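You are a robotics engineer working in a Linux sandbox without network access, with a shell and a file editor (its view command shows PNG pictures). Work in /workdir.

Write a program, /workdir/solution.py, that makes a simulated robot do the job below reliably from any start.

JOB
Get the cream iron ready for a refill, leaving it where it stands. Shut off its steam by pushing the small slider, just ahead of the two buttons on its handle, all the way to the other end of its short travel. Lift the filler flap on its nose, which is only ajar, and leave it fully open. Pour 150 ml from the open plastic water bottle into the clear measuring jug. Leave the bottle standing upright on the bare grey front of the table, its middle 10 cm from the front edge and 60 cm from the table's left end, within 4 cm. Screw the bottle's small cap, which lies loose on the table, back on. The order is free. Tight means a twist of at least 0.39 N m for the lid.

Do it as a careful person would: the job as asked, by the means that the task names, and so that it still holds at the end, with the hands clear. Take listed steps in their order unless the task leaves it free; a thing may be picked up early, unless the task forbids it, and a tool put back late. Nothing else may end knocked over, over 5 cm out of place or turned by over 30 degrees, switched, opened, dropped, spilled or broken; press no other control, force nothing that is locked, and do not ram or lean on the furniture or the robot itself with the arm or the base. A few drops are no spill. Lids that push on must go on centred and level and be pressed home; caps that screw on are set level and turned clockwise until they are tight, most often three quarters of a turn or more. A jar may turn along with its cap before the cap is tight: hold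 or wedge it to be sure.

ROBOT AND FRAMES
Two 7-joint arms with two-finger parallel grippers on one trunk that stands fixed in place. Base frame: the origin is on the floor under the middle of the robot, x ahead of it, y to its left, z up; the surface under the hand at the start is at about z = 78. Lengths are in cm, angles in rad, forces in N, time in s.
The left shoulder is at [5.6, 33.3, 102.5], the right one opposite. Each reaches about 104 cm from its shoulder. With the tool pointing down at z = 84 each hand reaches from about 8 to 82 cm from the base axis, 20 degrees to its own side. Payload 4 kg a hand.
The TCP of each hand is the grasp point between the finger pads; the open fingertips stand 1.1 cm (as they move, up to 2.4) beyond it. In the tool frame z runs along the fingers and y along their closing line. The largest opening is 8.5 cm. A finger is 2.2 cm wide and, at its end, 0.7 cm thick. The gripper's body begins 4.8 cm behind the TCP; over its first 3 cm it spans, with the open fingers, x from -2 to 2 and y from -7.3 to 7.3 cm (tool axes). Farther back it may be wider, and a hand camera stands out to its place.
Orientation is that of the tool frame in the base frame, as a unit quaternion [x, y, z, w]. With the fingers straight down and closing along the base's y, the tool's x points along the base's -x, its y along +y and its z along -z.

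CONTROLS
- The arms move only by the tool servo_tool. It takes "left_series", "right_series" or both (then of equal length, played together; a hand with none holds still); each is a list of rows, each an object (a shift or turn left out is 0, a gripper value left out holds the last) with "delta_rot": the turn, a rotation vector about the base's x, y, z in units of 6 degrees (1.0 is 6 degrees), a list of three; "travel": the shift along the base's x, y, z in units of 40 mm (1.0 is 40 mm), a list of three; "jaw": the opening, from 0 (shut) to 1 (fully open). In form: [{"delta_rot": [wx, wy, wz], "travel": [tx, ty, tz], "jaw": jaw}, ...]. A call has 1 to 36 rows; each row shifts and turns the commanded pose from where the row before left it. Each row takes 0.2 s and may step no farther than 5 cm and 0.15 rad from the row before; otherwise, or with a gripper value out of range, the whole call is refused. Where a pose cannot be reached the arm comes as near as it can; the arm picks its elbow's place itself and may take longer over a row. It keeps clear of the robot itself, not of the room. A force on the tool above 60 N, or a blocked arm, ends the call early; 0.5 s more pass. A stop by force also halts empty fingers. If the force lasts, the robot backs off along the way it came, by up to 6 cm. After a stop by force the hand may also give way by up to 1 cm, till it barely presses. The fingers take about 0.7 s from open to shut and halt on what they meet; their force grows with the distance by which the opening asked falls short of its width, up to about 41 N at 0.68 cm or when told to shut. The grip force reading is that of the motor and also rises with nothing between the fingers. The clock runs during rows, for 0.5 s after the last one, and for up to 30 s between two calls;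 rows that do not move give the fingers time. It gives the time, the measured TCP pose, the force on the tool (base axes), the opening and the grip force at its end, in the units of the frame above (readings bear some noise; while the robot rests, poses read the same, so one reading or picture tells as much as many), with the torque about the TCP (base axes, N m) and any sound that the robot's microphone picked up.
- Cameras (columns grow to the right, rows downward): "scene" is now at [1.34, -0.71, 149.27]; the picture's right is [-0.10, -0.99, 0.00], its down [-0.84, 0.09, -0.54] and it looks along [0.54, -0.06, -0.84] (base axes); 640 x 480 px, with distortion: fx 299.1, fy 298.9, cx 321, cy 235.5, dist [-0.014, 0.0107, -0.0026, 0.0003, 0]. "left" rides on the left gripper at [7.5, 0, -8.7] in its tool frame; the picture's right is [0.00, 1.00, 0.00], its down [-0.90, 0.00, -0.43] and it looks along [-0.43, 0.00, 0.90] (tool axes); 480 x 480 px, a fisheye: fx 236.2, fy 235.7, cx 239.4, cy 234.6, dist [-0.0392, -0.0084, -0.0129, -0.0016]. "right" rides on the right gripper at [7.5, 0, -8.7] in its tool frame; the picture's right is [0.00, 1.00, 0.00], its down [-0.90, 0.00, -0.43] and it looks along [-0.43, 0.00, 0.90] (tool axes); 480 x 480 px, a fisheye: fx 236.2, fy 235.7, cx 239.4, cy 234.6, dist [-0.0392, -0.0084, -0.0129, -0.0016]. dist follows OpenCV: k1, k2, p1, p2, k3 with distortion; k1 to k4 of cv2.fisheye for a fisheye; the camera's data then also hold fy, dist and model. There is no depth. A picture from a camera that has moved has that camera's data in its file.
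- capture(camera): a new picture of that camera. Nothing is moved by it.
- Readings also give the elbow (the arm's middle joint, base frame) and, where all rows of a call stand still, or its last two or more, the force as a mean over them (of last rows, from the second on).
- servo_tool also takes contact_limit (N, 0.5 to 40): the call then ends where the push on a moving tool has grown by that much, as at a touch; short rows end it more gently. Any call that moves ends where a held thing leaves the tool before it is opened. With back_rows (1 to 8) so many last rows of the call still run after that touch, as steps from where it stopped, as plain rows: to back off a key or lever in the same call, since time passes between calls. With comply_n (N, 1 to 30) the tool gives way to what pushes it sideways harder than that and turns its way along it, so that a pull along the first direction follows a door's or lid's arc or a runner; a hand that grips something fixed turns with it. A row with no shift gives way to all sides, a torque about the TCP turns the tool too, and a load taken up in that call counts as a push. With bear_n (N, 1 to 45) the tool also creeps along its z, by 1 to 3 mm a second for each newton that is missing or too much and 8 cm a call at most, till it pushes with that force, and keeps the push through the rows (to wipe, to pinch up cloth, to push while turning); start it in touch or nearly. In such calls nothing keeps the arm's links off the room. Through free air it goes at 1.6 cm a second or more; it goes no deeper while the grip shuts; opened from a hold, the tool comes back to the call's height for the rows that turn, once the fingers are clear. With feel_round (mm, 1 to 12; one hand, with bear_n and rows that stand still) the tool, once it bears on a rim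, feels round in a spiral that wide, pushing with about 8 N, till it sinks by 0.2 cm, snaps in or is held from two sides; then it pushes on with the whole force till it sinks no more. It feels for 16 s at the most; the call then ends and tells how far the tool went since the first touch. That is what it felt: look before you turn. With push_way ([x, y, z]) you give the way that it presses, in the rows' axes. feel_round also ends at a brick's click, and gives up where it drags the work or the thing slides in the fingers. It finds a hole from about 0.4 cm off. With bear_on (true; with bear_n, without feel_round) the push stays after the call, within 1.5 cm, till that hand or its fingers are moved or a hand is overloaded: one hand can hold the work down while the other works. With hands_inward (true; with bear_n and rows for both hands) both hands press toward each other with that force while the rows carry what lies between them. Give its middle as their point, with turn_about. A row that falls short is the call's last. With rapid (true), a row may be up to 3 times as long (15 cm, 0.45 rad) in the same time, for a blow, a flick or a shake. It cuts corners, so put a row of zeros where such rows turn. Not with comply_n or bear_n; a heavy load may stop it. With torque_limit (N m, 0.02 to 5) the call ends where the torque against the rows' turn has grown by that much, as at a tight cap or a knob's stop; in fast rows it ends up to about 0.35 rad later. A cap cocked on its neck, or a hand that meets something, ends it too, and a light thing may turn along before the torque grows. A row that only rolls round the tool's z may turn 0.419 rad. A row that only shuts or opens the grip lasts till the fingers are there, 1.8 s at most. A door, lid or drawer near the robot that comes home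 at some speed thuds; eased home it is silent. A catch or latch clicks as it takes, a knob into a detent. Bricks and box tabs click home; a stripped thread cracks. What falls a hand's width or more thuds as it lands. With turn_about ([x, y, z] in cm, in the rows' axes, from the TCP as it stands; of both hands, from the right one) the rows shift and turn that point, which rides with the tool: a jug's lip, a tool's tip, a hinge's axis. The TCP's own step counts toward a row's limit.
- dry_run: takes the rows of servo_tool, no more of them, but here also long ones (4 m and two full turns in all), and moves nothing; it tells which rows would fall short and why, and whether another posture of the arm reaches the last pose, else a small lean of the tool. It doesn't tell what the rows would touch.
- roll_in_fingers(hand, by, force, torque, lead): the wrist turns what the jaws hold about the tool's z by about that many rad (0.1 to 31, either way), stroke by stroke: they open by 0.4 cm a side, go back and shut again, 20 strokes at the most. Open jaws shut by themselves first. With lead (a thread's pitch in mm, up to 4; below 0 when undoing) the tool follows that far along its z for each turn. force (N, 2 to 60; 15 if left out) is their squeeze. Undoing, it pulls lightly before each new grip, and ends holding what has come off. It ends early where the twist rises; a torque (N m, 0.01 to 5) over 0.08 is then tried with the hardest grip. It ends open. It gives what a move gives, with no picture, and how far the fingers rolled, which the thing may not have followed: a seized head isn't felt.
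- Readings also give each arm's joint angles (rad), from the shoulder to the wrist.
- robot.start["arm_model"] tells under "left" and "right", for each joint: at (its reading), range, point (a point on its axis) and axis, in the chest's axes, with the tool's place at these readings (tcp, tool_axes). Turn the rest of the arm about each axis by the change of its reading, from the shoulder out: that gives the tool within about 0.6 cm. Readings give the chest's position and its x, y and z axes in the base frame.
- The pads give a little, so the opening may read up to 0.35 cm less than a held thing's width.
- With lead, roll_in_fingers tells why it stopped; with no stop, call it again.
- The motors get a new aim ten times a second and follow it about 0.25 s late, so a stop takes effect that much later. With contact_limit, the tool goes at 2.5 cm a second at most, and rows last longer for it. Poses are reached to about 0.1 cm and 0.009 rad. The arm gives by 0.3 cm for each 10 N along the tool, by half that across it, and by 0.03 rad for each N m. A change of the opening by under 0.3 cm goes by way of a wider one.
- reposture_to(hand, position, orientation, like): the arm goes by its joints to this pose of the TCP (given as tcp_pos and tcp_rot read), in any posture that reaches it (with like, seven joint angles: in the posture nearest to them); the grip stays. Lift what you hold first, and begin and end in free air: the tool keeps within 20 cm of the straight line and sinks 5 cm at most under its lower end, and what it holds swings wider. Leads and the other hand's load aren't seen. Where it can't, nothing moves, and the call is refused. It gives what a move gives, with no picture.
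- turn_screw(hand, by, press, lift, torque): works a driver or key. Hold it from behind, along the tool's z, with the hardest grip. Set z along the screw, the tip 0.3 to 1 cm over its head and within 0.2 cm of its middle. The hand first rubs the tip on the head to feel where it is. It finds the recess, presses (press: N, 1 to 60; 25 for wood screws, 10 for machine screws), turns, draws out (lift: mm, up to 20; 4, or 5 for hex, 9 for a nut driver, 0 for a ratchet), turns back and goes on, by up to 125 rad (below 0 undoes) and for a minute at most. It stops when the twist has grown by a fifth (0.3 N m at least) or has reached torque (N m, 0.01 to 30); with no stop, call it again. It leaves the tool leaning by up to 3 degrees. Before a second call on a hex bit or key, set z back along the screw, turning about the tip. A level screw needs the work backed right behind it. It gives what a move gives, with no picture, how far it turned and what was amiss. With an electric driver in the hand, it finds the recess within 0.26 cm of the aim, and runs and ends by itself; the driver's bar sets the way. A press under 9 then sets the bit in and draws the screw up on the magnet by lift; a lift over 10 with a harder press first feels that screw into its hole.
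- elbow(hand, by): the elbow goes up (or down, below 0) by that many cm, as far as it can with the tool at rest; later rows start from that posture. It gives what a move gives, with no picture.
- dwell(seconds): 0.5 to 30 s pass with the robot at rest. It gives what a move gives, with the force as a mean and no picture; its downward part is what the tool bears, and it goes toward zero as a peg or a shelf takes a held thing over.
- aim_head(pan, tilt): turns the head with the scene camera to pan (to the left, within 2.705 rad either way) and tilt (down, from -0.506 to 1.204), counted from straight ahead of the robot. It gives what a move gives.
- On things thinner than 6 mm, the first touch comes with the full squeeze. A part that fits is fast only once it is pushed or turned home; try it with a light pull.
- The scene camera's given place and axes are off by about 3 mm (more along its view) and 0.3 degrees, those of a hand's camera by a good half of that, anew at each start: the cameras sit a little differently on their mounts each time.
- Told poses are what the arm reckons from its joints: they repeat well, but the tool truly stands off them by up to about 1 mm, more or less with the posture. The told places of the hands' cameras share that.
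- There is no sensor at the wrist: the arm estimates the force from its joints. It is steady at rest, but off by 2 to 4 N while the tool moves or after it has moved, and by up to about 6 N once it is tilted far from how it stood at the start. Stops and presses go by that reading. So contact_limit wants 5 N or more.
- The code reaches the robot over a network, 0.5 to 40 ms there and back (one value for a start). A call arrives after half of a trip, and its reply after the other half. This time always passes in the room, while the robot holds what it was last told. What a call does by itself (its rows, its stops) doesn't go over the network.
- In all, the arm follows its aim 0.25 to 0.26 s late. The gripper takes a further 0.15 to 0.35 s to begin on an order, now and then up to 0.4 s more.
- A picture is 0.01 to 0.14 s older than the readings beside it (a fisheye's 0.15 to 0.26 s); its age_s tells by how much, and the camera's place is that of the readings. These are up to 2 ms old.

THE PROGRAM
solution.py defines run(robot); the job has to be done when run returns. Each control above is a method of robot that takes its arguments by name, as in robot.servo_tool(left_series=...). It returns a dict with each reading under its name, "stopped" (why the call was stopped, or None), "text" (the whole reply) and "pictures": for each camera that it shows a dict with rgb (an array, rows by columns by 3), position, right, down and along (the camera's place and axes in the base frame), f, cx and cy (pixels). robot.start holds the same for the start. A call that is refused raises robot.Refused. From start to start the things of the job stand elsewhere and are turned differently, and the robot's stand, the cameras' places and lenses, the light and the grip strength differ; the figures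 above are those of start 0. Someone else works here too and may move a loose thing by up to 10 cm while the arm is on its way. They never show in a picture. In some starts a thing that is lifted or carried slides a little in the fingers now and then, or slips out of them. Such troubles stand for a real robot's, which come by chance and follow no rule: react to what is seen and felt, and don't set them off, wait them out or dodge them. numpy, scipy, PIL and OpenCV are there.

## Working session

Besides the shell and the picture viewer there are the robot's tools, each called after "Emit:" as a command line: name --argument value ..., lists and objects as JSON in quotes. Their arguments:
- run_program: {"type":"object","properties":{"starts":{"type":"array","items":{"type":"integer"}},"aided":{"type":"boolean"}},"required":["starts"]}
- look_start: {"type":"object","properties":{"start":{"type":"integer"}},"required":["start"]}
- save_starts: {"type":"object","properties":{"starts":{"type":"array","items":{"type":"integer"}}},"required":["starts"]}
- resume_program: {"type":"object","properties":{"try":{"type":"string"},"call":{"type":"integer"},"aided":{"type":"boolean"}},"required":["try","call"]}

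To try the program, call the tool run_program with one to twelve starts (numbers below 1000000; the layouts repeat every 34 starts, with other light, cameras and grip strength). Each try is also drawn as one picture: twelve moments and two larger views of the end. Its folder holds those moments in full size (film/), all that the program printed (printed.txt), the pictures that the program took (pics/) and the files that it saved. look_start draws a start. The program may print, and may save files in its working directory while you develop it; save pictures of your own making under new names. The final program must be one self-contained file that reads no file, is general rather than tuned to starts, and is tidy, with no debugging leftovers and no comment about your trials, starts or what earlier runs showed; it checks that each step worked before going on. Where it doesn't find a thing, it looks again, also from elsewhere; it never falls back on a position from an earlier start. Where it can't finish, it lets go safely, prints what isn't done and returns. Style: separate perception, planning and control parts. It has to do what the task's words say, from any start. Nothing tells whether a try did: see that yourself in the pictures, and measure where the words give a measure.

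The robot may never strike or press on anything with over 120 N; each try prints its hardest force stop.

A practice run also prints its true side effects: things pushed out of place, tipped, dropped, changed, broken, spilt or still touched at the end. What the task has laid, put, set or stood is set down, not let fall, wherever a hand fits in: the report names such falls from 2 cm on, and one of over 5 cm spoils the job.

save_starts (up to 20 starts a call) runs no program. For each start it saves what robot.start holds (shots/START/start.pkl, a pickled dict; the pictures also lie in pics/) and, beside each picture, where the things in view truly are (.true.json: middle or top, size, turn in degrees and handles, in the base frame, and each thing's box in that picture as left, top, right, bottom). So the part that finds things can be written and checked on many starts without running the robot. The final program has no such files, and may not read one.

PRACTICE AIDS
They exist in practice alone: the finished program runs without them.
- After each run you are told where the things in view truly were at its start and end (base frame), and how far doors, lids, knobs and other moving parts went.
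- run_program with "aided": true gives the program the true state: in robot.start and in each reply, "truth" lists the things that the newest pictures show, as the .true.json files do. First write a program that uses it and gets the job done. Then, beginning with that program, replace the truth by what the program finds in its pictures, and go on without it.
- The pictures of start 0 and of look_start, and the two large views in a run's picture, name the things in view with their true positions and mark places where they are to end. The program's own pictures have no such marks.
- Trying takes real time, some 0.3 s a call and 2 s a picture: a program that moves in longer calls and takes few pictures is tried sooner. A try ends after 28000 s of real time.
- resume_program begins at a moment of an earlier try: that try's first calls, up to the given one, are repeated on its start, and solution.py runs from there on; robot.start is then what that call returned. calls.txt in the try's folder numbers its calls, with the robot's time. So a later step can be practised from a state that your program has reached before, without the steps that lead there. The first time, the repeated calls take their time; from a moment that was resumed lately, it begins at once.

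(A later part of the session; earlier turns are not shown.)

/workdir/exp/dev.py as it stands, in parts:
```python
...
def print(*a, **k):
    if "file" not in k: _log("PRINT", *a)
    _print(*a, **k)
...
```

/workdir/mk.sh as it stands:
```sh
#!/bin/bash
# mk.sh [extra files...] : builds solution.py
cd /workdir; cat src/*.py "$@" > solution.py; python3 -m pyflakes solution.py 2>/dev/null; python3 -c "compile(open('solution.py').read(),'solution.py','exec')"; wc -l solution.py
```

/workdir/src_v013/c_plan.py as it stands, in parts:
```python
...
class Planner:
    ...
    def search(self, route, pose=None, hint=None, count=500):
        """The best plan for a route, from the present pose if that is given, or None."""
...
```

Emit:
run_program --starts '[82,87,88,90,91,93,94,95,96,99,101,74]' --aided true

```text
start 82: the program ran to its end; ended at 400 s after 233 calls; force stops 0; side effects: none; picture: runs/017_start82/film.png
truly, at the start (base frame, cm): iron's filler flap middle [79.1, 8.9, 88.7], turned to 20.0 degrees (shut 0.0, open 100.0); water bottle middle [42.8, 3.6, 88.6], turned 89.0 degrees; measuring jug middle [36.6, -26.6, 85.2], turned 9.0 degrees; bare front of the table top [37.0, -1.0, 78.0], turned -90.0 degrees; lid middle [34.0, 27.0, 78.6], turned -90.0 degrees; iron's steam burst button middle [71.8, 6.5, 91.7], slid to -0.0 (shut 0.0, open 0.3); iron's spray button middle [72.6, 4.7, 91.7], slid to -0.0 (shut 0.0, open 0.3)
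truly, at the end (base frame, cm): iron's steam slider middle [75.9, 7.3, 91.2], slid to -0.0 (shut 0.0, open 0.8); iron's filler flap middle [78.6, 8.6, 92.2], turned to 100.0 degrees (shut 0.0, open 100.0); water bottle middle [31.9, 4.9, 88.6], turned 50.0 degrees; measuring jug middle [36.6, -26.6, 85.2], turned 9.0 degrees; bare front of the table top [37.0, -1.0, 78.0], turned -90.0 degrees; lid middle [31.9, 4.9, 99.0], turned 1.0 degrees
truly, parts that move: iron's filler flap turns from 0 (shut) to 100 (open) degrees: 20 at the start, 19.8 to 100 on the way, 100 at the end; iron's steam burst button slides from 0 (shut) to 3 (open) mm: -0 at the start, -0 to -0 on the way, -0 at the end; iron's spray button slides from 0 (shut) to 3 (open) mm: -0 at the start, -0 to -0 on the way, -0 at the end; iron's steam slider slides from 0 (shut) to 8 (open) mm: 8 at the start, -0 to 8 on the way, -0 at the end; iron's heat dial turns from 0 (shut) to 270 (open) degrees: 0 at the start, 0 to 0 on the way, 0 at the end
FAULT bottle7
While pouring the water: the bottle is not where it was.
Poured about 152 ml.
FAULT cap6
While screwing the cap on: the cap is not where it was.
FAULT iron6
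While shutting off the steam: the iron's nose is not where it was.
The job is done.
unused faults set()

start 87: the program ran to its end; ended at 427 s after 264 calls; force stops 0; side effects: none; picture: runs/017_start87/film.png
truly, at the start (base frame, cm): iron's steam slider middle [80.1, 2.0, 91.5], slid to 0.8 (shut 0.0, open 0.8); iron's filler flap middle [84.1, 3.9, 88.7], turned to 20.0 degrees (shut 0.0, open 100.0); water bottle middle [52.4, 11.8, 88.6], turned -86.0 degrees; measuring jug middle [50.1, -11.3, 85.2], turned 96.0 degrees; bare front of the table top [42.0, -6.0, 78.0], turned -90.0 degrees; lid middle [39.0, 22.0, 78.6], turned -90.0 degrees
truly, at the end (base frame, cm): iron's steam slider middle [80.9, 2.4, 91.2], slid to -0.0 (shut 0.0, open 0.8); iron's filler flap middle [83.7, 3.7, 92.2], turned to 100.0 degrees (shut 0.0, open 100.0); water bottle middle [37.1, -0.2, 88.6], turned -92.0 degrees; measuring jug middle [50.1, -11.3, 85.2], turned 96.0 degrees; bare front of the table top [42.0, -6.0, 78.0], turned -90.0 degrees
truly, parts that move: iron's steam slider slides from 0 (shut) to 8 (open) mm: 8 at the start, -0 to 8 on the way, -0 at the end; iron's filler flap turns from 0 (shut) to 100 (open) degrees: 20 at the start, 19.7 to 100 on the way, 100 at the end; iron's steam burst button slides from 0 (shut) to 3 (open) mm: -0 at the start, -0 to -0 on the way, -0 at the end; iron's spray button slides from 0 (shut) to 3 (open) mm: -0 at the start, -0 to -0 on the way, -0 at the end; iron's heat dial turns from 0 (shut) to 270 (open) degrees: 0 at the start, 0 to 0 on the way, 0 at the end
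FAULT jug0
Poured about 152 ml.
FAULT seatfail
While screwing the cap on: injected seatfail.
FAULT slidershort
The job is done.
unused faults set()

start 88: the program ran to its end; ended at 444 s after 246 calls; force stops 0; side effects: none; picture: runs/017_start88/film.png
truly, at the start (base frame, cm): iron's filler flap middle [79.1, 8.9, 88.7], turned to 20.0 degrees (shut 0.0, open 100.0); water bottle middle [48.0, 4.6, 88.6], turned -165.0 degrees; measuring jug middle [42.4, -17.3, 85.2], turned 119.0 degrees; bare front of the table top [37.0, -1.0, 78.0], turned -90.0 degrees; lid middle [34.0, 27.0, 78.6], turned -90.0 degrees; iron's steam burst button middle [71.8, 6.5, 91.7], slid to -0.0 (shut 0.0, open 0.3); iron's spray button middle [72.6, 4.7, 91.7], slid to -0.0 (shut 0.0, open 0.3); iron's heat dial middle [67.7, 3.5, 85.3], turned to 0.0 degrees (shut 0.0, open 270.0); steam iron middle [70.0, 4.6, 85.1], turned 26.0 degrees
truly, at the end (base frame, cm): iron's steam slider middle [75.9, 7.3, 91.2], slid to -0.0 (shut 0.0, open 0.8); iron's filler flap middle [78.6, 8.6, 92.2], turned to 100.0 degrees (shut 0.0, open 100.0); water bottle middle [31.4, 5.3, 88.6], turned 159.0 degrees; measuring jug middle [42.4, -17.3, 85.2], turned 119.0 degrees; bare front of the table top [37.0, -1.0, 78.0], turned -90.0 degrees; lid middle [31.4, 5.3, 99.0], turned 6.0 degrees
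truly, parts that move: iron's filler flap turns from 0 (shut) to 100 (open) degrees: 20 at the start, 19.7 to 100 on the way, 100 at the end; iron's steam burst button slides from 0 (shut) to 3 (open) mm: -0 at the start, -0 to -0 on the way, -0 at the end; iron's spray button slides from 0 (shut) to 3 (open) mm: -0 at the start, -0 to -0 on the way, -0 at the end; iron's heat dial turns from 0 (shut) to 270 (open) degrees: 0 at the start, 0 to 0 on the way, 0 at the end; iron's steam slider slides from 0 (shut) to 8 (open) mm: 8 at the start, -0 to 8 on the way, -0 at the end
FAULT jug1
Poured about 144 ml.
FAULT tightfail
While screwing the cap on: injected tightfail.
FAULT flapshort
The job is done.
unused faults set()

start 90: the program ran to its end; ended at 534 s after 321 calls; force stops 0; side effects: none; picture: runs/017_start90/film.png
truly, at the start (base frame, cm): iron's filler flap middle [84.1, 8.9, 88.7], turned to 20.0 degrees (shut 0.0, open 100.0); water bottle middle [51.7, 35.5, 88.6], turned 50.0 degrees; measuring jug middle [47.6, -33.9, 85.2], turned -177.0 degrees; bare front of the table top [42.0, -1.0, 78.0], turned -90.0 degrees; lid middle [39.0, 27.0, 78.6], turned -90.0 degrees
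truly, at the end (base frame, cm): iron's steam slider middle [80.9, 7.4, 91.2], slid to -0.0 (shut 0.0, open 0.8); iron's filler flap middle [83.6, 8.7, 92.2], turned to 100.0 degrees (shut 0.0, open 100.0); water bottle middle [37.0, 5.5, 88.6], turned -70.0 degrees; measuring jug middle [47.6, -33.9, 85.2], turned -177.0 degrees; bare front of the table top [42.0, -1.0, 78.0], turned -90.0 degrees; lid middle [37.0, 5.5, 99.0], turned 4.0 degrees
truly, parts that move: iron's filler flap turns from 0 (shut) to 100 (open) degrees: 20 at the start, 19.7 to 100 on the way, 100 at the end; iron's steam slider slides from 0 (shut) to 8 (open) mm: 8 at the start, -0 to 8 on the way, -0 at the end; iron's steam burst button slides from 0 (shut) to 3 (open) mm: -0 at the start, -0 to -0 on the way, -0 at the end; iron's spray button slides from 0 (shut) to 3 (open) mm: -0 at the start, -0 to -0 on the way, -0 at the end; iron's heat dial turns from 0 (shut) to 270 (open) degrees: 0 at the start, 0 to 0 on the way, 0 at the end
FAULT jug3
Poured about 156 ml.
FAULT capdrop7
While screwing the cap on: injected: the cap left the tool.
FAULT goalshift
The job is done.
unused faults set()

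start 91: the program ran to its end; ended at 1067 s after 570 calls; force stops 0; side effects: none; picture: runs/017_start91/film.png
truly, at the start (base frame, cm): iron's filler flap middle [84.1, -1.1, 88.7], turned to 20.0 degrees (shut 0.0, open 100.0); water bottle middle [47.1, 1.5, 88.6], turned -146.0 degrees; measuring jug middle [34.6, -27.2, 85.2], turned 99.0 degrees; bare front of the table top [42.0, -11.0, 78.0], turned -90.0 degrees; lid middle [39.0, 17.0, 78.6], turned -90.0 degrees; iron's steam burst button middle [76.8, -3.5, 91.7], slid to -0.0 (shut 0.0, open 0.3)
truly, at the end (base frame, cm): iron's steam slider middle [80.8, -2.6, 91.2], slid to -0.0 (shut 0.0, open 0.8); iron's filler flap middle [83.6, -1.3, 92.2], turned to 100.0 degrees (shut 0.0, open 100.0); water bottle middle [35.8, -4.8, 88.6], turned -143.0 degrees; measuring jug middle [34.6, -27.2, 85.2], turned 99.0 degrees; bare front of the table top [42.0, -11.0, 78.0], turned -90.0 degrees
truly, parts that move: iron's filler flap turns from 0 (shut) to 100 (open) degrees: 20 at the start, 19.8 to 100 on the way, 100 at the end; iron's steam burst button slides from 0 (shut) to 3 (open) mm: -0 at the start, -0 to -0 on the way, -0 at the end; iron's steam slider slides from 0 (shut) to 8 (open) mm: 8 at the start, -0 to 8 on the way, -0 at the end; iron's spray button slides from 0 (shut) to 3 (open) mm: -0 at the start, -0 to -0 on the way, -0 at the end; iron's heat dial turns from 0 (shut) to 270 (open) degrees: 0 at the start, 0 to 0 on the way, 0 at the end
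FAULT slip_lift
Poured about 146 ml.
FAULT capdrop_high
While screwing the cap on: injected: the cap left the tool.
While screwing the cap on: the cap does not go onto the neck.
While screwing the cap on: the cap does not go onto the neck.
While screwing the cap on: the cap does not go onto the neck.
While screwing the cap on: the cap does not go onto the neck.
Not done: screwing the cap on
unused faults set()

start 93: the program ran to its end; ended at 437 s after 275 calls; force stops 0; side effects: none; picture: runs/017_start93/film.png
truly, at the start (base frame, cm): iron's filler flap middle [79.1, -1.1, 88.7], turned to 20.0 degrees (shut 0.0, open 100.0); water bottle middle [44.8, 13.9, 88.6], turned 30.0 degrees; measuring jug middle [34.6, -30.1, 85.2], turned -139.0 degrees; bare front of the table top [37.0, -11.0, 78.0], turned -90.0 degrees; lid middle [34.0, 17.0, 78.6], turned -90.0 degrees; iron's steam burst button middle [71.8, -3.5, 91.7], slid to -0.0 (shut 0.0, open 0.3); iron's spray button middle [72.6, -5.3, 91.7], slid to -0.0 (shut 0.0, open 0.3); iron's heat dial middle [67.7, -6.5, 85.3], turned to 0.0 degrees (shut 0.0, open 270.0); steam iron middle [70.0, -5.5, 85.1], turned 26.0 degrees
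truly, at the end (base frame, cm): iron's steam slider middle [75.9, -2.7, 91.2], slid to -0.0 (shut 0.0, open 0.8); iron's filler flap middle [78.6, -1.4, 92.2], turned to 100.0 degrees (shut 0.0, open 100.0); water bottle middle [32.2, -5.6, 88.6], turned 9.0 degrees; measuring jug middle [34.6, -30.1, 85.2], turned -139.0 degrees; bare front of the table top [37.0, -11.0, 78.0], turned -90.0 degrees; lid middle [32.2, -5.6, 99.0], turned -6.0 degrees
truly, parts that move: iron's filler flap turns from 0 (shut) to 100 (open) degrees: 20 at the start, 19.7 to 100 on the way, 100 at the end; iron's steam burst button slides from 0 (shut) to 3 (open) mm: -0 at the start, -0 to -0 on the way, -0 at the end; iron's spray button slides from 0 (shut) to 3 (open) mm: -0 at the start, -0 to -0 on the way, -0 at the end; iron's heat dial turns from 0 (shut) to 270 (open) degrees: 0 at the start, 0 to 0 on the way, 0 at the end; iron's steam slider slides from 0 (shut) to 8 (open) mm: 8 at the start, -0 to 8 on the way, -0 at the end
FAULT slipout_carry
While pouring the water: injected: the bottle left the tool.
Poured about 155 ml.
FAULT holdbottle7
While screwing the cap on: the bottle is not where it was.
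While letting go: the right hand did not arrive (stopped in row 11 (right hand): the arm was blocked (hand on the other arm); the commanded pose is now the measured one).
The job is done.
unused faults set()

start 94: the program ran to its end; ended at 463 s after 294 calls; force stops 0; side effects: none; picture: runs/017_start94/film.png
truly, at the start (base frame, cm): iron's filler flap middle [84.1, -1.1, 88.7], turned to 20.0 degrees (shut 0.0, open 100.0); water bottle middle [47.4, 7.8, 88.6], turned 86.0 degrees; measuring jug middle [41.7, -48.5, 85.2], turned -41.0 degrees; bare front of the table top [42.0, -11.0, 78.0], turned -90.0 degrees; lid middle [39.0, 17.0, 78.6], turned -90.0 degrees; iron's steam burst button middle [76.8, -3.5, 91.7], slid to -0.0 (shut 0.0, open 0.3); iron's heat dial middle [72.7, -6.5, 85.3], turned to 0.0 degrees (shut 0.0, open 270.0); iron's spray button middle [77.6, -5.3, 91.7], slid to -0.0 (shut 0.0, open 0.3); steam iron middle [75.0, -5.5, 85.1], turned 26.0 degrees
truly, at the end (base frame, cm): iron's steam slider middle [81.2, -2.5, 91.2], slid to -0.0 (shut 0.0, open 0.8); iron's filler flap middle [83.9, -1.2, 92.2], turned to 100.0 degrees (shut 0.0, open 100.0); water bottle middle [36.4, -5.7, 88.6], turned 99.0 degrees; measuring jug middle [41.7, -48.5, 85.2], turned -41.0 degrees; bare front of the table top [42.0, -11.0, 78.0], turned -90.0 degrees; lid middle [36.4, -5.7, 99.0], turned 6.0 degrees
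truly, parts that move: iron's filler flap turns from 0 (shut) to 100 (open) degrees: 20 at the start, 19.4 to 100 on the way, 100 at the end; iron's steam burst button slides from 0 (shut) to 3 (open) mm: -0 at the start, -0 to -0 on the way, -0 at the end; iron's heat dial turns from 0 (shut) to 270 (open) degrees: 0 at the start, 0 to 0 on the way, 0 at the end; iron's spray button slides from 0 (shut) to 3 (open) mm: -0 at the start, -0 to -0 on the way, -0 at the end; iron's steam slider slides from 0 (shut) to 8 (open) mm: 8 at the start, -0 to 8 on the way, -0 at the end
FAULT readyfail
While pouring the water: injected readyfail.
Poured about 146 ml.
FAULT capdrop_mid
While screwing the cap on: injected: the cap left the tool.
The job is done.
unused faults set()

start 95: the program ran to its end; ended at 464 s after 276 calls; force stops 0; side effects: none; picture: runs/017_start95/film.png
truly, at the start (base frame, cm): iron's filler flap middle [79.1, -1.1, 88.7], turned to 20.0 degrees (shut 0.0, open 100.0); water bottle middle [47.5, 25.2, 88.6], turned 127.0 degrees; measuring jug middle [36.2, -30.4, 85.2], turned 175.0 degrees; bare front of the table top [37.0, -11.0, 78.0], turned -90.0 degrees; lid middle [34.0, 17.0, 78.6], turned -90.0 degrees; iron's steam burst button middle [71.8, -3.5, 91.7], slid to -0.0 (shut 0.0, open 0.3); iron's spray button middle [72.6, -5.3, 91.7], slid to -0.0 (shut 0.0, open 0.3); iron's heat dial middle [67.7, -6.5, 85.3], turned to 0.0 degrees (shut 0.0, open 270.0); steam iron middle [70.0, -5.5, 85.1], turned 26.0 degrees; dress's turned-over shoulder flap middle [59.0, 35.7, 78.5], its own corners [[56.6, 37.9, 78.5], [57.6, 33.0, 78.4], [61.3, 33.2, 78.2], [59.8, 38.9, 78.2]], 100% lying open; dress's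 near shoulder ruffle middle [66.1, 27.9, 78.7], its own corners [[58.4, 31.0, 78.4], [62.8, 26.4, 78.2], [71.8, 23.2, 78.2], [67.9, 30.5, 78.4]], 100% lying open
truly, at the end (base frame, cm): iron's steam slider middle [75.8, -2.7, 91.2], slid to -0.0 (shut 0.0, open 0.8); iron's filler flap middle [78.6, -1.4, 92.2], turned to 100.0 degrees (shut 0.0, open 100.0); water bottle middle [32.0, -4.9, 88.6], turned 55.0 degrees; measuring jug middle [36.2, -30.4, 85.2], turned 175.0 degrees; bare front of the table top [37.0, -11.0, 78.0], turned -90.0 degrees; lid middle [32.0, -4.9, 99.0], turned -1.0 degrees
truly, parts that move: iron's filler flap turns from 0 (shut) to 100 (open) degrees: 20 at the start, 19.7 to 100 on the way, 100 at the end; iron's steam burst button slides from 0 (shut) to 3 (open) mm: -0 at the start, -0 to -0 on the way, -0 at the end; iron's spray button slides from 0 (shut) to 3 (open) mm: -0 at the start, -0 to -0 on the way, -0 at the end; iron's heat dial turns from 0 (shut) to 270 (open) degrees: 0 at the start, 0 to 0 on the way, 0 at the end; iron's steam slider slides from 0 (shut) to 8 (open) mm: 8 at the start, -0 to 8 on the way, -0 at the end
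FAULT bottle2
Poured about 147 ml.
FAULT cap2
FAULT iron2
FAULT goalshift
The job is done.
unused faults set()

start 96: the program ran to its end; ended at 367 s after 245 calls; force stops 0; side effects: none; picture: runs/017_start96/film.png
truly, at the start (base frame, cm): iron's filler flap middle [79.1, 3.9, 88.7], turned to 20.0 degrees (shut 0.0, open 100.0); water bottle middle [42.2, 30.2, 88.6], turned -122.0 degrees; measuring jug middle [34.1, -20.4, 85.2], turned -39.0 degrees; bare front of the table top [37.0, -6.0, 78.0], turned -90.0 degrees; lid middle [34.0, 22.0, 78.6], turned -90.0 degrees; iron's steam burst button middle [71.8, 1.5, 91.7], slid to -0.0 (shut 0.0, open 0.3); iron's heat dial middle [67.7, -1.5, 85.3], turned to 0.0 degrees (shut 0.0, open 270.0); iron's spray button middle [72.6, -0.3, 91.7], slid to -0.0 (shut 0.0, open 0.3); steam iron middle [70.0, -0.5, 85.1], turned 26.0 degrees; dress's turned-over shoulder flap middle [59.0, 40.7, 78.5], its own corners [[56.6, 42.9, 78.5], [57.6, 38.0, 78.4], [61.3, 38.2, 78.2], [59.8, 43.9, 78.2]], 100% lying open; dress's near shoulder ruffle middle [66.1, 32.9, 78.7], its own corners [[58.4, 36.0, 78.4], [62.8, 31.4, 78.2], [71.8, 28.2, 78.2], [67.9, 35.5, 78.4]], 100% lying open
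truly, at the end (base frame, cm): iron's steam slider middle [75.8, 2.4, 91.2], slid to -0.0 (shut 0.0, open 0.8); iron's filler flap middle [78.6, 3.7, 92.1], turned to 100.0 degrees (shut 0.0, open 100.0); water bottle middle [31.6, -0.1, 88.6], turned -174.0 degrees; measuring jug middle [34.1, -20.4, 85.2], turned -39.0 degrees; bare front of the table top [37.0, -6.0, 78.0], turned -90.0 degrees
truly, parts that move: iron's filler flap turns from 0 (shut) to 100 (open) degrees: 20 at the start, 19.7 to 100 on the way, 100 at the end; iron's steam burst button slides from 0 (shut) to 3 (open) mm: -0 at the start, -0 to -0 on the way, -0 at the end; iron's heat dial turns from 0 (shut) to 270 (open) degrees: 0 at the start, 0 to 0 on the way, 0 at the end; iron's spray button slides from 0 (shut) to 3 (open) mm: -0 at the start, -0 to -0 on the way, -0 at the end; iron's steam slider slides from 0 (shut) to 8 (open) mm: 8 at the start, -0 to 8 on the way, -0 at the end
FAULT jug2
FAULT slip_afterpour
Poured about 147 ml.
FAULT capdrop_high
While screwing the cap on: injected: the cap left the tool.
While screwing the cap on: the arms cannot hold the bottle and reach its neck.
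While screwing the cap on: the arms cannot hold the bottle and reach its neck.
While screwing the cap on: the arms cannot hold the bottle and reach its neck.
While screwing the cap on: the arms cannot hold the bottle and reach its neck.
Not done: screwing the cap on
unused faults set()

start 99: the program ran to its end; ended at 521 s after 308 calls; force stops 0; side effects: none; picture: runs/017_start99/film.png
truly, at the start (base frame, cm): iron's steam slider middle [80.1, 2.0, 91.5], slid to 0.8 (shut 0.0, open 0.8); iron's filler flap middle [84.1, 3.9, 88.7], turned to 20.0 degrees (shut 0.0, open 100.0); water bottle middle [45.1, 13.2, 88.6], turned -14.0 degrees; measuring jug middle [45.1, -30.1, 85.2], turned 173.0 degrees; bare front of the table top [42.0, -6.0, 78.0], turned -90.0 degrees; lid middle [39.0, 22.0, 78.6], turned -90.0 degrees
truly, at the end (base frame, cm): iron's steam slider middle [80.9, 2.4, 91.2], slid to -0.0 (shut 0.0, open 0.8); iron's filler flap middle [83.6, 3.7, 92.2], turned to 100.0 degrees (shut 0.0, open 100.0); water bottle middle [36.2, 0.3, 88.6], turned -22.0 degrees; measuring jug middle [45.1, -30.1, 85.2], turned 173.0 degrees; bare front of the table top [42.0, -6.0, 78.0], turned -90.0 degrees
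truly, parts that move: iron's steam slider slides from 0 (shut) to 8 (open) mm: 8 at the start, -0 to 8 on the way, -0 at the end; iron's filler flap turns from 0 (shut) to 100 (open) degrees: 20 at the start, 19.7 to 100 on the way, 100 at the end; iron's steam burst button slides from 0 (shut) to 3 (open) mm: -0 at the start, -0 to -0 on the way, -0 at the end; iron's spray button slides from 0 (shut) to 3 (open) mm: -0 at the start, -0 to -0 on the way, -0 at the end; iron's heat dial turns from 0 (shut) to 270 (open) degrees: 0 at the start, 0 to 0 on the way, 0 at the end
FAULT bottle_late
While pouring the water: injected: bottle moved at the short stop.
Poured about 144 ml.
FAULT cap_late
While screwing the cap on: the cap is not where it was.
FAULT ironflap
While opening the filler flap: the flap is not seen open.
The job is done.
unused faults set()

start 101: the program ran to its end; ended at 428 s after 236 calls; force stops 0; side effects: none; picture: runs/017_start101/film.png
truly, at the start (base frame, cm): iron's filler flap middle [79.1, 3.9, 88.7], turned to 20.0 degrees (shut 0.0, open 100.0); water bottle middle [38.6, 29.7, 88.6], turned -63.0 degrees; measuring jug middle [35.6, -17.4, 85.2], turned 122.0 degrees; bare front of the table top [37.0, -6.0, 78.0], turned -90.0 degrees; lid middle [34.0, 22.0, 78.6], turned -90.0 degrees; dress's turned-over shoulder flap middle [59.0, 40.7, 78.5], its own corners [[56.6, 42.9, 78.5], [57.6, 38.0, 78.4], [61.3, 38.2, 78.2], [59.8, 43.9, 78.2]], 100% lying open; dress's near shoulder ruffle middle [66.1, 32.9, 78.7], its own corners [[58.4, 36.0, 78.4], [62.8, 31.4, 78.2], [71.8, 28.2, 78.2], [67.9, 35.5, 78.4]], 100% lying open; dress's striped collar flap middle [69.4, 41.5, 78.8], its own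 corners [[68.2, 45.6, 78.5], [68.1, 37.8, 78.5], [70.4, 37.8, 78.8], [70.3, 45.1, 78.5]], 100% lying open
truly, at the end (base frame, cm): iron's steam slider middle [75.8, 2.3, 91.2], slid to -0.0 (shut 0.0, open 0.8); iron's filler flap middle [78.6, 3.6, 92.2], turned to 100.0 degrees (shut 0.0, open 100.0); water bottle middle [32.0, -0.6, 88.6], turned -121.0 degrees; measuring jug middle [35.6, -17.4, 85.2], turned 122.0 degrees; bare front of the table top [37.0, -6.0, 78.0], turned -90.0 degrees
truly, parts that move: iron's filler flap turns from 0 (shut) to 100 (open) degrees: 20 at the start, 19.7 to 100 on the way, 100 at the end; iron's steam slider slides from 0 (shut) to 8 (open) mm: 8 at the start, -0 to 8 on the way, -0 at the end; iron's heat dial turns from 0 (shut) to 270 (open) degrees: 0 at the start, 0 to 0 on the way, 0 at the end; iron's steam burst button slides from 0 (shut) to 3 (open) mm: -0 at the start, -0 to -0 on the way, -0 at the end; iron's spray button slides from 0 (shut) to 3 (open) mm: -0 at the start, -0 to -0 on the way, -0 at the end
Poured about 160 ml.
FAULT slip_stand
FAULT tightfail2
While screwing the cap on: injected tightfail2.
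The job is done.
unused faults set()

start 74: the program ran to its end; ended at 619 s after 391 calls; force stops 0; side effects: none; picture: runs/017_start74/film.png
truly, at the start (base frame, cm): iron's filler flap middle [84.1, 3.9, 88.7], turned to 20.0 degrees (shut 0.0, open 100.0); water bottle middle [41.3, 11.6, 88.6], turned -62.0 degrees; measuring jug middle [40.7, -19.3, 85.2], turned -28.0 degrees; bare front of the table top [42.0, -6.0, 78.0], turned -90.0 degrees; lid middle [39.0, 22.0, 78.6], turned -90.0 degrees
truly, at the end (base frame, cm): iron's steam slider middle [80.7, 2.2, 91.2], slid to -0.0 (shut 0.0, open 0.8); iron's filler flap middle [83.5, 3.5, 92.2], turned to 100.0 degrees (shut 0.0, open 100.0); water bottle middle [36.1, -0.4, 88.6], turned -68.0 degrees; measuring jug middle [40.7, -19.3, 85.2], turned -28.0 degrees; bare front of the table top [42.0, -6.0, 78.0], turned -90.0 degrees
truly, parts that move: iron's filler flap turns from 0 (shut) to 100 (open) degrees: 20 at the start, 19.7 to 100 on the way, 100 at the end; iron's steam slider slides from 0 (shut) to 8 (open) mm: 8 at the start, -0 to 8 on the way, -0 at the end; iron's steam burst button slides from 0 (shut) to 3 (open) mm: -0 at the start, -0 to -0 on the way, -0 at the end; iron's spray button slides from 0 (shut) to 3 (open) mm: -0 at the start, -0 to -0 on the way, -0 at the end; iron's heat dial turns from 0 (shut) to 270 (open) degrees: 0 at the start, 0 to 0 on the way, 0 at the end
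FAULT pourfail
While pouring the water: injected pourfail.
Poured about 151 ml.
FAULT seatfail
While screwing the cap on: injected seatfail.
FAULT tightfail
While screwing the cap on: injected tightfail.
The job is done.
unused faults set()
```

```bash
cd /workdir; for s in 91 96 93 94 90; do echo == $s; grep -n -o "C(\[[^)]*)" runs/017_start$s/log.txt | head -12 | tr '\n' ' '; echo; done; grep -n -A40 "FAULT capdrop" runs/017_start96/log.txt | cut -c1-200 | grep -v "leg" | head -60
```

```text
== 91
1:C([39.0, 17.0, 78.6], 0, '') 268:C([38.9, 17.0, 80.1], 0, '') 319:C([37.4, 4.3, 78.6], 180, '') 331:C([37.3, 4.4, 80.1], 180, '') 342:C([35.9, -4.4, 105.3], 180, '') 352:C([35.9, -4.4, 104.0], 180, '') 356:C([36.0, -4.4, 101.2], 180, '') 363:C([35.7, -4.5, 103.5], 179, '') 367:C([36.0, -4.4, 101.2], 179, '') 374:C([35.7, -4.5, 103.5], 179, '') 378:C([35.9, -4.4, 101.2], 179, '') 385:C([35.6, -4.6, 103.6], 179, '') 
== 96
1:C([34.0, 22.0, 78.6], 0, '') 278:C([33.9, 22.0, 80.2], 0, '') 387:C([34.7, 3.8, 79.6], 90, '') 
== 93
1:C([34.0, 17.0, 78.6], 0, '') 331:C([34.0, 17.0, 80.2], 0, '') 342:C([36.3, -0.8, 105.3], 1, '') 394:C([33.4, 8.4, 78.6], 0, '') 406:C([33.4, 8.5, 80.2], 0, '') 417:C([32.6, -5.5, 105.4], 0, '') 427:C([32.2, -5.6, 104.0], 0, '') 431:C([32.3, -5.6, 101.2], 0, '') 439:C([32.3, -5.6, 99.0], 0, '') 444:C([32.2, -5.6, 99.0], 0, '') 
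== 94
1:C([39.0, 17.0, 78.6], 0, '') 334:C([39.0, 17.0, 80.2], 0, '') 389:C([39.1, 16.9, 78.6], 0, '') 401:C([39.1, 16.9, 80.1], 0, '') 412:C([36.5, -5.5, 105.3], 0, '') 422:C([36.4, -5.7, 103.9], 0, '') 426:C([36.4, -5.6, 101.1], 0, '') 434:C([36.4, -5.6, 99.0], 0, '') 439:C([36.4, -5.7, 99.0], 0, '') 
== 90
1:C([39.0, 27.0, 78.6], 0, '') 281:C([39.0, 26.9, 80.2], 0, '') 334:C([39.0, 26.9, 78.6], 0, '') 346:C([39.1, 26.9, 80.2], 0, '') 357:C([37.1, 5.2, 105.4], 0, '') 367:C([37.0, 4.8, 104.0], 0, '') 371:C([37.0, 4.9, 101.1], 0, '') 379:C([37.0, 5.0, 99.0], 0, '') 505:C([37.1, 4.9, 99.0], 0, '') 509:C([36.9, 4.5, 101.4], 1, '') 520:C([36.9, 4.7, 101.5], 1, '') 524:C([39.5, 8.5, 101.5], 0, '') 
283:[ 225.4  1103] PRINT FAULT capdrop_high
284-[ 227.1  1108] servo_ r 6 [ 32.51   8.66 107.08] w 3.12 F [-1.7  2.2 -1.5] q [ 0.9  0.4 -0.2  1.2  0.1  1.5  1.9] 
285-[ 228.2  1110] servo_ r 1 [ 32.52   8.65 107.1 ] w 5.04 F [-2.2  1.6 -0.2] q [ 0.9  0.4 -0.2  1.2  0.1  1.5  1.9]  heard: thud
286-[ 229.8  1113] servo_ r 1 [ 32.52   8.65 107.1 ] w 0.0 F [-2.2  1.2  0.2] q [ 0.9  0.4 -0.2  1.2  0.1  1.5  1.9] 
287-[ 229.8  1113] PRINT While screwing the cap on: injected: the cap left the tool.
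288-[ 231.1  1115] servo_ r 1 [ 32.52   8.65 107.1 ] w 5.01 F [-1.5  1.4 -0.2] q [ 0.9  0.4 -0.2  1.2  0.1  1.5  1.9] 
289-[ 231.1  1115] PLAN right ['park_stage'] 500 0.1s (1, {'heading': 0.1})
290-[ 234.1  1121] repost r 0 [ 44.81 -17.26 116.18] w 5.01 F [-2.8 -0.4 -1.7] q [ 0.5  0.1  0.2  1.4 -0.   1.5  1.1] 
291-[ 236.8  1126] repost r 0 [ 37.93 -42.06 121.99] w 5.01 F [-1.4 -0.7 -2.7] q [ 0.  -0.2  0.4  1.5 -0.1  1.5  0.4] 
292-[ 238.0  1128] servo_ r 1 [ 37.95 -42.05 121.99] w 8.49 F [-1.3 -2.6 -2. ] q [ 0.  -0.2  0.4  1.5 -0.1  1.5  0.4] 
293-[ 240.0  1132] p051_scene vantages<survey<g
294-[ 240.0  1134] p052_left vantages<survey<g
295-[ 240.0  1135] p053_right vantages<survey<g
296-[ 240.0  1136]    find_bottle [31.88 -0.14 78.  ] score 0.63/0.5 
297-[ 240.0  1136]    find_jug [ 33.13 -19.33  78.  ] score 0.69/0.42 
298-[ 240.0  1136]    find_handle -0.660 score 1.96/1.0 
299-[ 240.0  1137]    find_cap [35.31  4.49 78.  ] score 0.35/0.42 REJECTED
300-[ 240.0  1137]    find_iron Iron([75.27  1.67 91.5 ],28.6) score 0.74/0.35 
301-[ 243.9  1144] p054_scene vantages<survey<g
302-[ 245.3  1146]    find_cap [35.53  4.05 78.  ] score 0.48/0.42 
303-[ 245.3  1146] PLAN left ['fetch_stage'] 500 0.3s (1, {'heading': -2.17})
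307-[ 245.3  1147] PLAN right ['pick_stage', 'screw_stage'] 500 0.9s None
308-[ 245.3  1148] PLAN right ['fetch_stage'] 500 0.8s None
309-[ 245.3  1148] PRINT While screwing the cap on: the arms cannot hold the bottle and reach its neck.
310-[ 249.6  1157] p055_scene vantages<survey<g
311-[ 249.6  1158] p056_left vantages<survey<g
312-[ 249.6  1159] p057_right vantages<survey<g
313-[ 249.6  1160]    find_bottle [31.88 -0.14 78.  ] score 0.67/0.5 
314-[ 249.6  1160]    find_jug [ 33.19 -19.33  78.  ] score 0.71/0.42 
315-[ 249.6  1160]    find_handle -0.690 score 1.97/1.0 
316-[ 249.6  1161]    find_cap [ 55.25 -13.92  78.  ] score 0.39/0.42 REJECTED
317-[ 249.6  1161]    find_iron Iron([75.27  1.67 91.5 ],28.6) score 0.74/0.35 
318-[ 253.5  1168] p058_scene vantages<survey<g
319-[ 254.9  1171]    find_cap [35.53  4.02 78.  ] score 0.47/0.42 
320-[ 254.9  1171] PLAN left ['fetch_stage'] 500 0.4s (1, {'heading': -2.15})
```

```bash
cd /workdir; grep -n -A26 "FAULT holdbottle7" runs/017_start93/log.txt | cut -c1-220 | head -5;  grep -n -B12 -A14 "While screwing" runs/017_start93/log.txt | cut -c1-230
```

```text
288:[ 201.9  1071] PRINT FAULT holdbottle7
289-[ 201.9  1072] PLAN left ['fetch_stage'] 500 0.4s (1, {'heading': -2.07})
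290-[ 201.9  1072]        leg [ 42.3  10.6 110. ] [-0.6  1.  -1.   1.5  2.5 -1.4 -1.2]
291-[ 201.9  1072]        leg [41.4  8.8 91. ] [-0.5  1.3 -0.9  1.6  2.7 -1.2 -0.9]
292-[ 201.9  1072]        leg [36.2 -0.8 89.5] [-0.4  1.3 -0.9  1.8  2.6 -0.9 -0.8]
332-[ 226.0  1128]    find_raised_cap [34.12 16.95 79.16] score 0.58/0.22 
333-[ 227.3  1131] servo_ r 4 [34.36 16.97 87.04] w 3.17 F [ 0.  -0.4  0.3] q [ 0.9  0.8 -0.3  1.3  0.2  1.1  1.5] 
334-[ 230.4  1138] servo_ r 13 [ 35.14   9.2  107.13] w 3.17 F [-1.6  0.3 -0.6] q [ 0.8  0.5 -0.4  1.1  0.2  1.5  1.6] 
335-[ 232.3  1143] servo_ r 7 [ 36.07  -0.81 107.12] w 3.17 F [-0.3  0.5  0.8] q [ 0.6  0.3 -0.4  1.4  0.1  1.4  1.8] 
336-[ 232.3  1143] PLAN left ['fetch_stage'] 500 0.4s (2, {'heading': -2.0})
337-[ 232.3  1143]        leg [ 41.5  11.  110. ] [-0.7  1.  -1.1  1.6  2.6 -1.3 -1.2]
338-[ 232.3  1143]        leg [40.7  9.2 91. ] [-0.6  1.3 -0.9  1.7  2.7 -1.1 -0.9]
339-[ 232.3  1143]        leg [36.2 -0.8 89.5] [-0.5  1.4 -1.   1.9  2.6 -0.8 -0.8]
340-[ 235.1  1150] repost l 0 [ 44.65  28.97 113.88] w 8.51 F [ 1.6 -1.1 -0.9] q [-1.1  0.4 -0.9  1.6  2.6 -1.5 -1.7] 
341-[ 237.4  1157] repost l 0 [ 41.48  10.98 109.98] w 8.51 F [ 1.7 -0.4 -2.3] q [-0.7  1.  -1.1  1.7  2.6 -1.3 -1.2] 
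342-[ 238.4  1160] p058_left look<grasp_bottle<cap_bottle<g C([36.3, -0.8, 105.3], 1, '')
343-[ 238.4  1161]    find_bottle [32.29 -5.27 78.  ] score 0.74/0.5 
344:[ 238.4  1161] PRINT While screwing the cap on: the bottle is not where it was.
345-[ 239.4  1163] servo_ r 2 [ 36.11  -0.76 107.24] w 3.17 F [-0.6 -0.3  0.5] q [ 0.6  0.3 -0.4  1.4  0.1  1.4  1.8] 
346-[ 242.1  1170] servo_ r 11 [ 33.98   9.86 107.26] w 3.17 F [ 1.1 -0.3  0.7] q [ 0.9  0.6 -0.3  0.9  0.2  1.7  1.5] stopped in row 11 (right hand): the arm was blocked (hand on the other arm); the commanded pose is now the meas
347-[ 243.2  1173] servo_ r 1 [ 34.02   9.47 107.2 ] w 4.86 F [-1.6 -9.5 -0.4] q [ 0.9  0.6 -0.3  0.9  0.2  1.7  1.5]  heard: thud stops so far: 1
348-[ 243.2  1173] PRINT While letting go: the right hand did not arrive (stopped in row 11 (right hand): the arm was blocked (hand on the other arm); the commanded pose is now the measured one).
349-[ 243.2  1173] PLAN left ['park_stage'] 500 0.2s (1, {'heading': -0.1})
350-[ 245.7  1178] repost l 0 [ 43.72  30.29 114.22] w 8.51 F [ 1.8 -2.  -1.5] q [-1.1  0.4 -0.9  1.5  2.6 -1.5 -1.7]  stops so far: 1
351-[ 248.1  1183] repost l 0 [ 37.96  42.01 122.05] w 8.51 F [ 0.4 -2.5 -0.8] q [-1.5 -0.2 -0.7  1.5  2.7 -1.6 -2.3]  stops so far: 1
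352-[ 248.1  1183] PLAN right ['park_stage'] 500 0.2s (1, {'heading': 0.1})
353-[ 250.6  1189] repost r 0 [ 45.62 -16.52 116.8 ] w 5.06 F [1.  0.4 0.6] q [ 0.4  0.2 -0.   1.2  0.1  1.6  1. ]  stops so far: 1
354-[ 252.8  1193] repost r 0 [ 37.92 -42.01 122.04] w 5.06 F [0.9 0.5 0.6] q [ 0.  -0.2  0.3  1.5 -0.1  1.5  0.4]  stops so far: 1
355-[ 253.9  1195] servo_ r 1 [ 38.04 -41.99 122.03] w 8.51 F [-0.1  0.7  1.9] q [ 0.  -0.2  0.3  1.5 -0.1  1.5  0.4]  stops so far: 1
356-[ 255.9  1200] p059_scene vantages<survey<g
357-[ 255.9  1202] p060_left vantages<survey<g
358-[ 255.9  1203] p061_right vantages<survey<g
```

```bash
cd /workdir; cat > tmp/slides.py <<'EOF'
import re,sys,glob
import numpy as np
for d in sorted(sum([glob.glob(f'runs/{r}_start*') for r in sys.argv[1:]],[])):
    try: L=open(d+'/log.txt').read().split('\n')
    except: continue
    ev=[]; last=None; fault=False; caps=[]; tcp={}
    for i,l in enumerate(L):
        if 'FAULT slip' in l: fault=True
        if 'close_on_bottle' in l: last=None
        m=re.search(r'grip foot \[(.*)\] lean (\S+)',l)
        if m:
            f=np.array(m.group(1).split(),float)
            if last is not None and abs(f[2]-last[2])>0.25:
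                who=[x for x in L[max(0,i-4):i] if 'held_bottle' in x]
                ev.append(f"{l[1:7].strip()}s dz={f[2]-last[2]:.2f}{'(inj)' if fault else ''} {who[-1].split('<')[2].split()[0] if who else ''}")
            last=f; fault=False
        m=re.search(r'servo_ (\w) \d+ \[([^\]]*)\] w (\S+)',l)
        if m and 2.9<float(m.group(3))<3.4: cur=np.array(m.group(2).split(),float)
        m=re.search(r'find_raised_cap \[([^\]]*)\]',l)
        if m and 'held_cap' in L[i-1]: caps.append(np.round(np.array(m.group(1).split(),float)-cur,1).tolist())
    print(d[5:],ev,caps[:3])
EOF
python3 tmp/slides.py 010 011 012 013 017
```

```text
010_start0 ['306.5s dz=-0.27 check_grip', '395.9s dz=0.75 check_grip', '403.4s dz=-2.67 check_grip', '451.6s dz=2.76 check_grip'] []
010_start3 [] []
010_start5 ['160.7s dz=-0.46 check_grip', '165.7s dz=-0.26 check_grip', '349.7s dz=0.71 check_grip'] []
010_start7 [] []
011_start11 [] [[-0.1, -0.1, -2.3], [0.2, -0.0, -2.7], [-0.1, -0.0, -2.2]]
011_start12 [] [[0.1, 0.1, -2.2], [0.3, 0.1, -2.0], [-0.1, -0.0, -2.0]]
011_start18 [] [[-0.1, -0.1, -2.5], [0.0, 0.1, -2.2], [-0.0, -0.1, -2.0]]
011_start2 ['44.1s dz=-1.34 check_grip', '92.6s dz=-0.34 check_grip'] [[-0.0, 0.0, -2.4], [0.1, -0.1, -2.8], [-0.1, -0.0, -2.3]]
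011_start24 [] [[-0.0, 0.2, -2.3], [0.0, 0.0, -2.5], [0.0, 0.1, -2.3]]
011_start29 [] [[0.0, 0.2, -2.2], [-0.0, 0.0, -2.5], [-0.1, 0.1, -2.3]]
011_start30 [] [[0.2, -0.1, -2.3], [0.3, 0.0, -1.7], [0.1, -0.0, -1.8]]
011_start32 ['65.5s dz=-0.44 check_grip', '134.9s dz=0.49 check_grip'] [[0.2, 0.0, -2.3], [0.2, 0.0, -2.2], [0.1, 0.0, -2.3]]
012_start10 [] [[0.0, -0.0, -2.4], [0.1, -0.0, -2.2]]
012_start13 [] [[-0.1, -0.1, -2.4], [-0.1, -0.0, -2.3]]
012_start14 [] [[0.1, -0.0, -2.2], [0.2, 0.0, -2.2], [0.1, 0.0, -2.3]]
012_start15 [] [[0.1, 0.0, -2.3], [0.0, 0.0, -2.2]]
012_start16 [] [[0.0, -0.0, -2.5], [0.1, 0.0, -2.4]]
012_start17 ['54.3s dz=-2.22 check_grip'] [[0.1, 0.1, -2.3], [0.0, 0.1, -2.4]]
012_start19 ['306.8s dz=-1.40 check_grip'] [[-0.0, 0.1, -2.4], [-0.1, 0.1, -2.3]]
012_start20 [] [[-0.0, 0.0, -2.5], [-0.0, 0.1, -2.4]]
012_start21 [] [[-0.0, 0.1, -2.3], [-0.0, 0.0, -2.4]]
012_start6 ['46.3s dz=-2.33 check_grip'] [[-0.0, 0.0, -2.4], [0.1, 0.0, -2.2]]
012_start8 ['167.8s dz=-0.28 check_grip', '172.4s dz=-0.37 check_grip'] [[0.3, 0.0, -2.2], [0.1, 0.0, -2.0]]
012_start9 [] [[0.2, 0.0, -2.2], [0.0, 0.1, -2.2]]
013_start14 [] [[0.1, 0.0, -2.3], [0.0, -0.1, -2.2]]
013_start19 [] [[-0.0, 0.0, -2.5], [-0.1, 0.1, -2.3]]
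013_start20 ['87.4s dz=-0.62 check_grip', '150.2s dz=-0.69 check_grip'] [[0.0, 0.1, -2.3], [-0.0, 0.0, -2.3]]
013_start22 [] [[-0.0, 0.2, -2.3], [-0.0, 0.2, -1.5]]
013_start23 [] [[-0.0, 0.1, -2.3], [-0.1, 0.2, -2.3]]
013_start25 [] [[-0.1, -0.1, -2.3], [0.0, -0.0, -2.2]]
013_start26 [] [[0.0, -0.0, -2.5], [0.0, -0.1, -2.3]]
013_start27 [] [[0.1, -0.0, -2.6], [-0.0, -0.0, -2.3]]
013_start28 [] [[0.1, 0.0, -2.3], [-0.1, 0.1, -2.4]]
013_start31 [] [[-0.0, 0.1, -2.3], [0.0, 0.0, -2.3]]
013_start33 [] [[0.2, 0.0, -2.3], [0.1, 0.0, -2.3]]
013_start6 [] [[0.1, 0.1, -2.3], [0.1, 0.0, -2.3]]
017_start101 ['154.1s dz=-2.40(inj) check_grip'] [[0.2, 0.1, -2.2], [0.1, 0.1, -2.3]]
017_start74 [] [[0.1, 0.2, -2.2], [0.1, 0.2, -2.3], [0.1, 0.1, -2.3]]
017_start82 [] [[0.1, -0.0, -2.2], [-0.0, -0.1, -2.4]]
017_start87 [] [[-0.1, 0.1, -2.3], [0.0, 0.2, -2.3], [-0.0, 0.2, -2.2]]
017_start88 [] [[0.0, 0.2, -2.3], [-0.0, 0.1, -2.2]]
017_start90 ['176.8s dz=-0.40 check_grip'] [[-0.0, -0.1, -2.5], [0.1, 0.0, -2.4], [0.0, -0.1, -2.3]]
017_start91 ['51.5s dz=-2.33(inj) check_grip', '65.2s dz=-1.60 check_grip'] [[0.0, 0.1, -2.3], [0.0, 0.2, -2.2], [0.0, 0.1, -2.2]]
017_start93 ['64.5s dz=-2.41(inj) check_grip'] [[0.2, -0.0, -2.8], [-0.0, 0.1, -2.4], [0.0, 0.1, -2.3]]
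017_start94 [] [[0.0, 0.0, -2.4], [0.1, 0.1, -2.4], [0.0, 0.1, -2.3]]
017_start95 [] [[0.1, 0.1, -2.2], [0.1, 0.1, -2.2]]
017_start96 ['121.8s dz=-2.30(inj) check_grip'] [[-0.2, -0.0, -2.3]]
017_start99 ['100.4s dz=-0.32 check_grip'] [[0.0, 0.1, -2.4], [0.1, 0.1, -2.2]]
```

```bash
cd /workdir; for d in runs/013_start* runs/017_start*; do echo -n "${d:5}: "; grep -E "\] (TIP|VOLUME)" $d/log.txt | awk '{ if ($3=="TIP"||$4=="TIP") {for(i=1;i<=NF;i++) if($i=="TIP") printf "T%s(k%s w%s) ", $(i+1), $(i+3), $(i+5)} else printf "V%s ", $NF}'; echo; done; grep -A14 "TIP" runs/013_start14/log.txt | grep -v "find_\|p0" | cut -c1-150 | head -40
```

```text
013_start14: V417.7 T84.6(k255.8 w1.49) V293.3 T85.24(k241.2 w1.49) V268.4 
013_start19: V417.7 T84.64(k254.9 w1.52) V288.1 T85.05(k245.6 w1.52) V262.8 
013_start20: V417.7 T84.67(k254.3 w1.53) V297.9 T85.5(k235.1 w1.53) V265.3 
013_start22: V416.1 T84.65(k254.8 w-1.48) V290.5 T85.23(k241.4 w-1.48) V269.0 
013_start23: V417.7 T84.69(k253.8 w-1.54) V294.5 T85.38(k238.0 w-1.54) V264.4 
013_start25: V418.0 T84.61(k255.6 w1.51) V298.5 T85.46(k236.1 w1.51) V266.2 
013_start26: V417.7 T84.66(k254.6 w-1.53) V293.6 T85.31(k239.7 w-1.53) V267.2 
013_start27: V417.7 T84.71(k253.4 w-1.59) V302.5 T85.74(k229.6 w-1.59) V261.3 
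013_start28: V417.7 T84.61(k255.6 w-1.64) V291.2 T85.15(k243.2 w-1.64) V267.8 
013_start31: V418.0 T84.62(k255.6 w-1.51) V294.5 T85.29(k240.0 w-1.51) V260.1 
013_start33: V418.3 T84.55(k257.1 w-1.47) V299.8 T85.44(k236.6 w-1.47) V274.2 
013_start6: V418.3 T84.53(k257.6 w1.46) V288.1 T84.91(k248.8 w1.46) V268.1 
017_start101: V417.2 T84.6(k255.9 w-1.48) V298.9 T85.5(k235.2 w-1.48) V256.7 
017_start74: V417.7 T84.56(k256.7 w1.47) V287.5 T84.65(k254.9 w-1.52) V284.7 T84.91(k248.9 w-1.52) V282.5 T85.31(k239.6 w-1.52) V278.8 T85.67(k231.2 w-1.52) V266.8 
017_start82: V417.7 T84.58(k256.2 w1.48) V280.7 T84.67(k254.3 w1.48) V266.2 
017_start87: V417.7 T84.62(k255.4 w1.5) V292.1 T85.2(k242.1 w1.5) V265.3 
017_start88: V417.7 T84.34(k261.9 w-1.34) V293.3 T84.97(k247.3 w-1.34) V273.6 
017_start90: V418.6 T84.61(k255.7 w-1.52) T84.61(k255.7 w-1.51) V304.4 T85.69(k230.9 w-1.51) V262.2 
017_start91: V418.8 T84.58(k256.3 w-1.51) V300.4 T85.48(k235.8 w-1.51) V273.3 
017_start93: V418.0 V418.0 T84.64(k255.0 w1.52) V287.8 T85.02(k246.3 w1.52) V263.5 
017_start94: V418.0 T84.66(k254.6 w-1.53) V417.7 T84.69(k253.9 w-1.55) V289.9 T85.16(k243.0 w-1.55) V272.1 
017_start95: V416.6 T84.55(k257.1 w1.43) V293.6 T85.24(k241.1 w1.43) V269.3 
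017_start96: V418.6 T84.61(k255.7 w-1.52) V290.9 T85.1(k244.4 w-1.52) V271.8 
017_start99: V417.2 T84.66(k254.5 w-1.51) V293.3 T85.32(k239.4 w-1.51) V273.0 
[  59.5   215] TIP 84.6 keeps 255.8 way 1.49
[  64.6   274] servo_ l 20 [ 25.24 -20.25  95.55] w 6.01 F [ 0.5  1.5 -2.9] q [ 0.1  1.2 -1.   1.7 -0.8  0.8  1.1] 
[  65.6   302]    grip foot [  0.36   0.   -10.36] lean -1.15
[  70.0   448] servo_ l 17 [ 24.99 -20.    96.7 ] w 6.01 F [ 0.4  1.6 -2.3] q [ 0.1  1.2 -0.9  1.6 -0.8  0.9  0.8] 
[  76.2   669] servo_ l 6 [ 25.32 -20.17  95.54] w 6.01 F [ 0.8  2.  -2. ] q [ 0.1  1.2 -1.   1.7 -0.8  0.8  1.1] 
[  82.2   692] servo_ l 20 [ 22.4  -18.15  90.88] w 5.92 F [ 0.5  1.3 -0.4] q [-0.1  1.6 -1.3  2.  -0.4  0.2  2.1] 
[  83.7   700]    grip foot [  0.3    0.02 -10.42] lean -1.45
--
[  85.5   706] TIP 85.24 keeps 241.2 way 1.49
[  90.2   718] servo_ l 20 [ 25.28 -20.37  95.52] w 5.92 F [ 0.9  0.  -1.5] q [ 0.1  1.2 -1.   1.7 -0.8  0.8  1.1] 
[  91.2   726]    grip foot [  0.41  -0.01 -10.42] lean -1.93
[  95.6   780] servo_ l 17 [ 24.96 -20.09  96.74] w 5.92 F [ 0.6  1.7 -0.7] q [ 0.1  1.2 -0.9  1.6 -0.8  0.9  0.8] 
[ 101.8   929] servo_ l 6 [ 25.34 -20.32  95.52] w 5.92 F [-0.1  0.5 -1.7] q [ 0.1  1.2 -1.   1.6 -0.8  0.8  1.1] 
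[ 107.8   945] servo_ l 20 [ 22.43 -18.21  90.83] w 5.92 F [ 1.   0.9 -1.1] q [-0.1  1.6 -1.3  2.  -0.4  0.2  2.1] 
[ 108.7   949] servo_ l 2 [ 22.44 -18.24  90.93] w 5.92 F [ 0.6  2.3 -2.5] q [-0.1  1.6 -1.3  2.  -0.4  0.2  2.1] 
```

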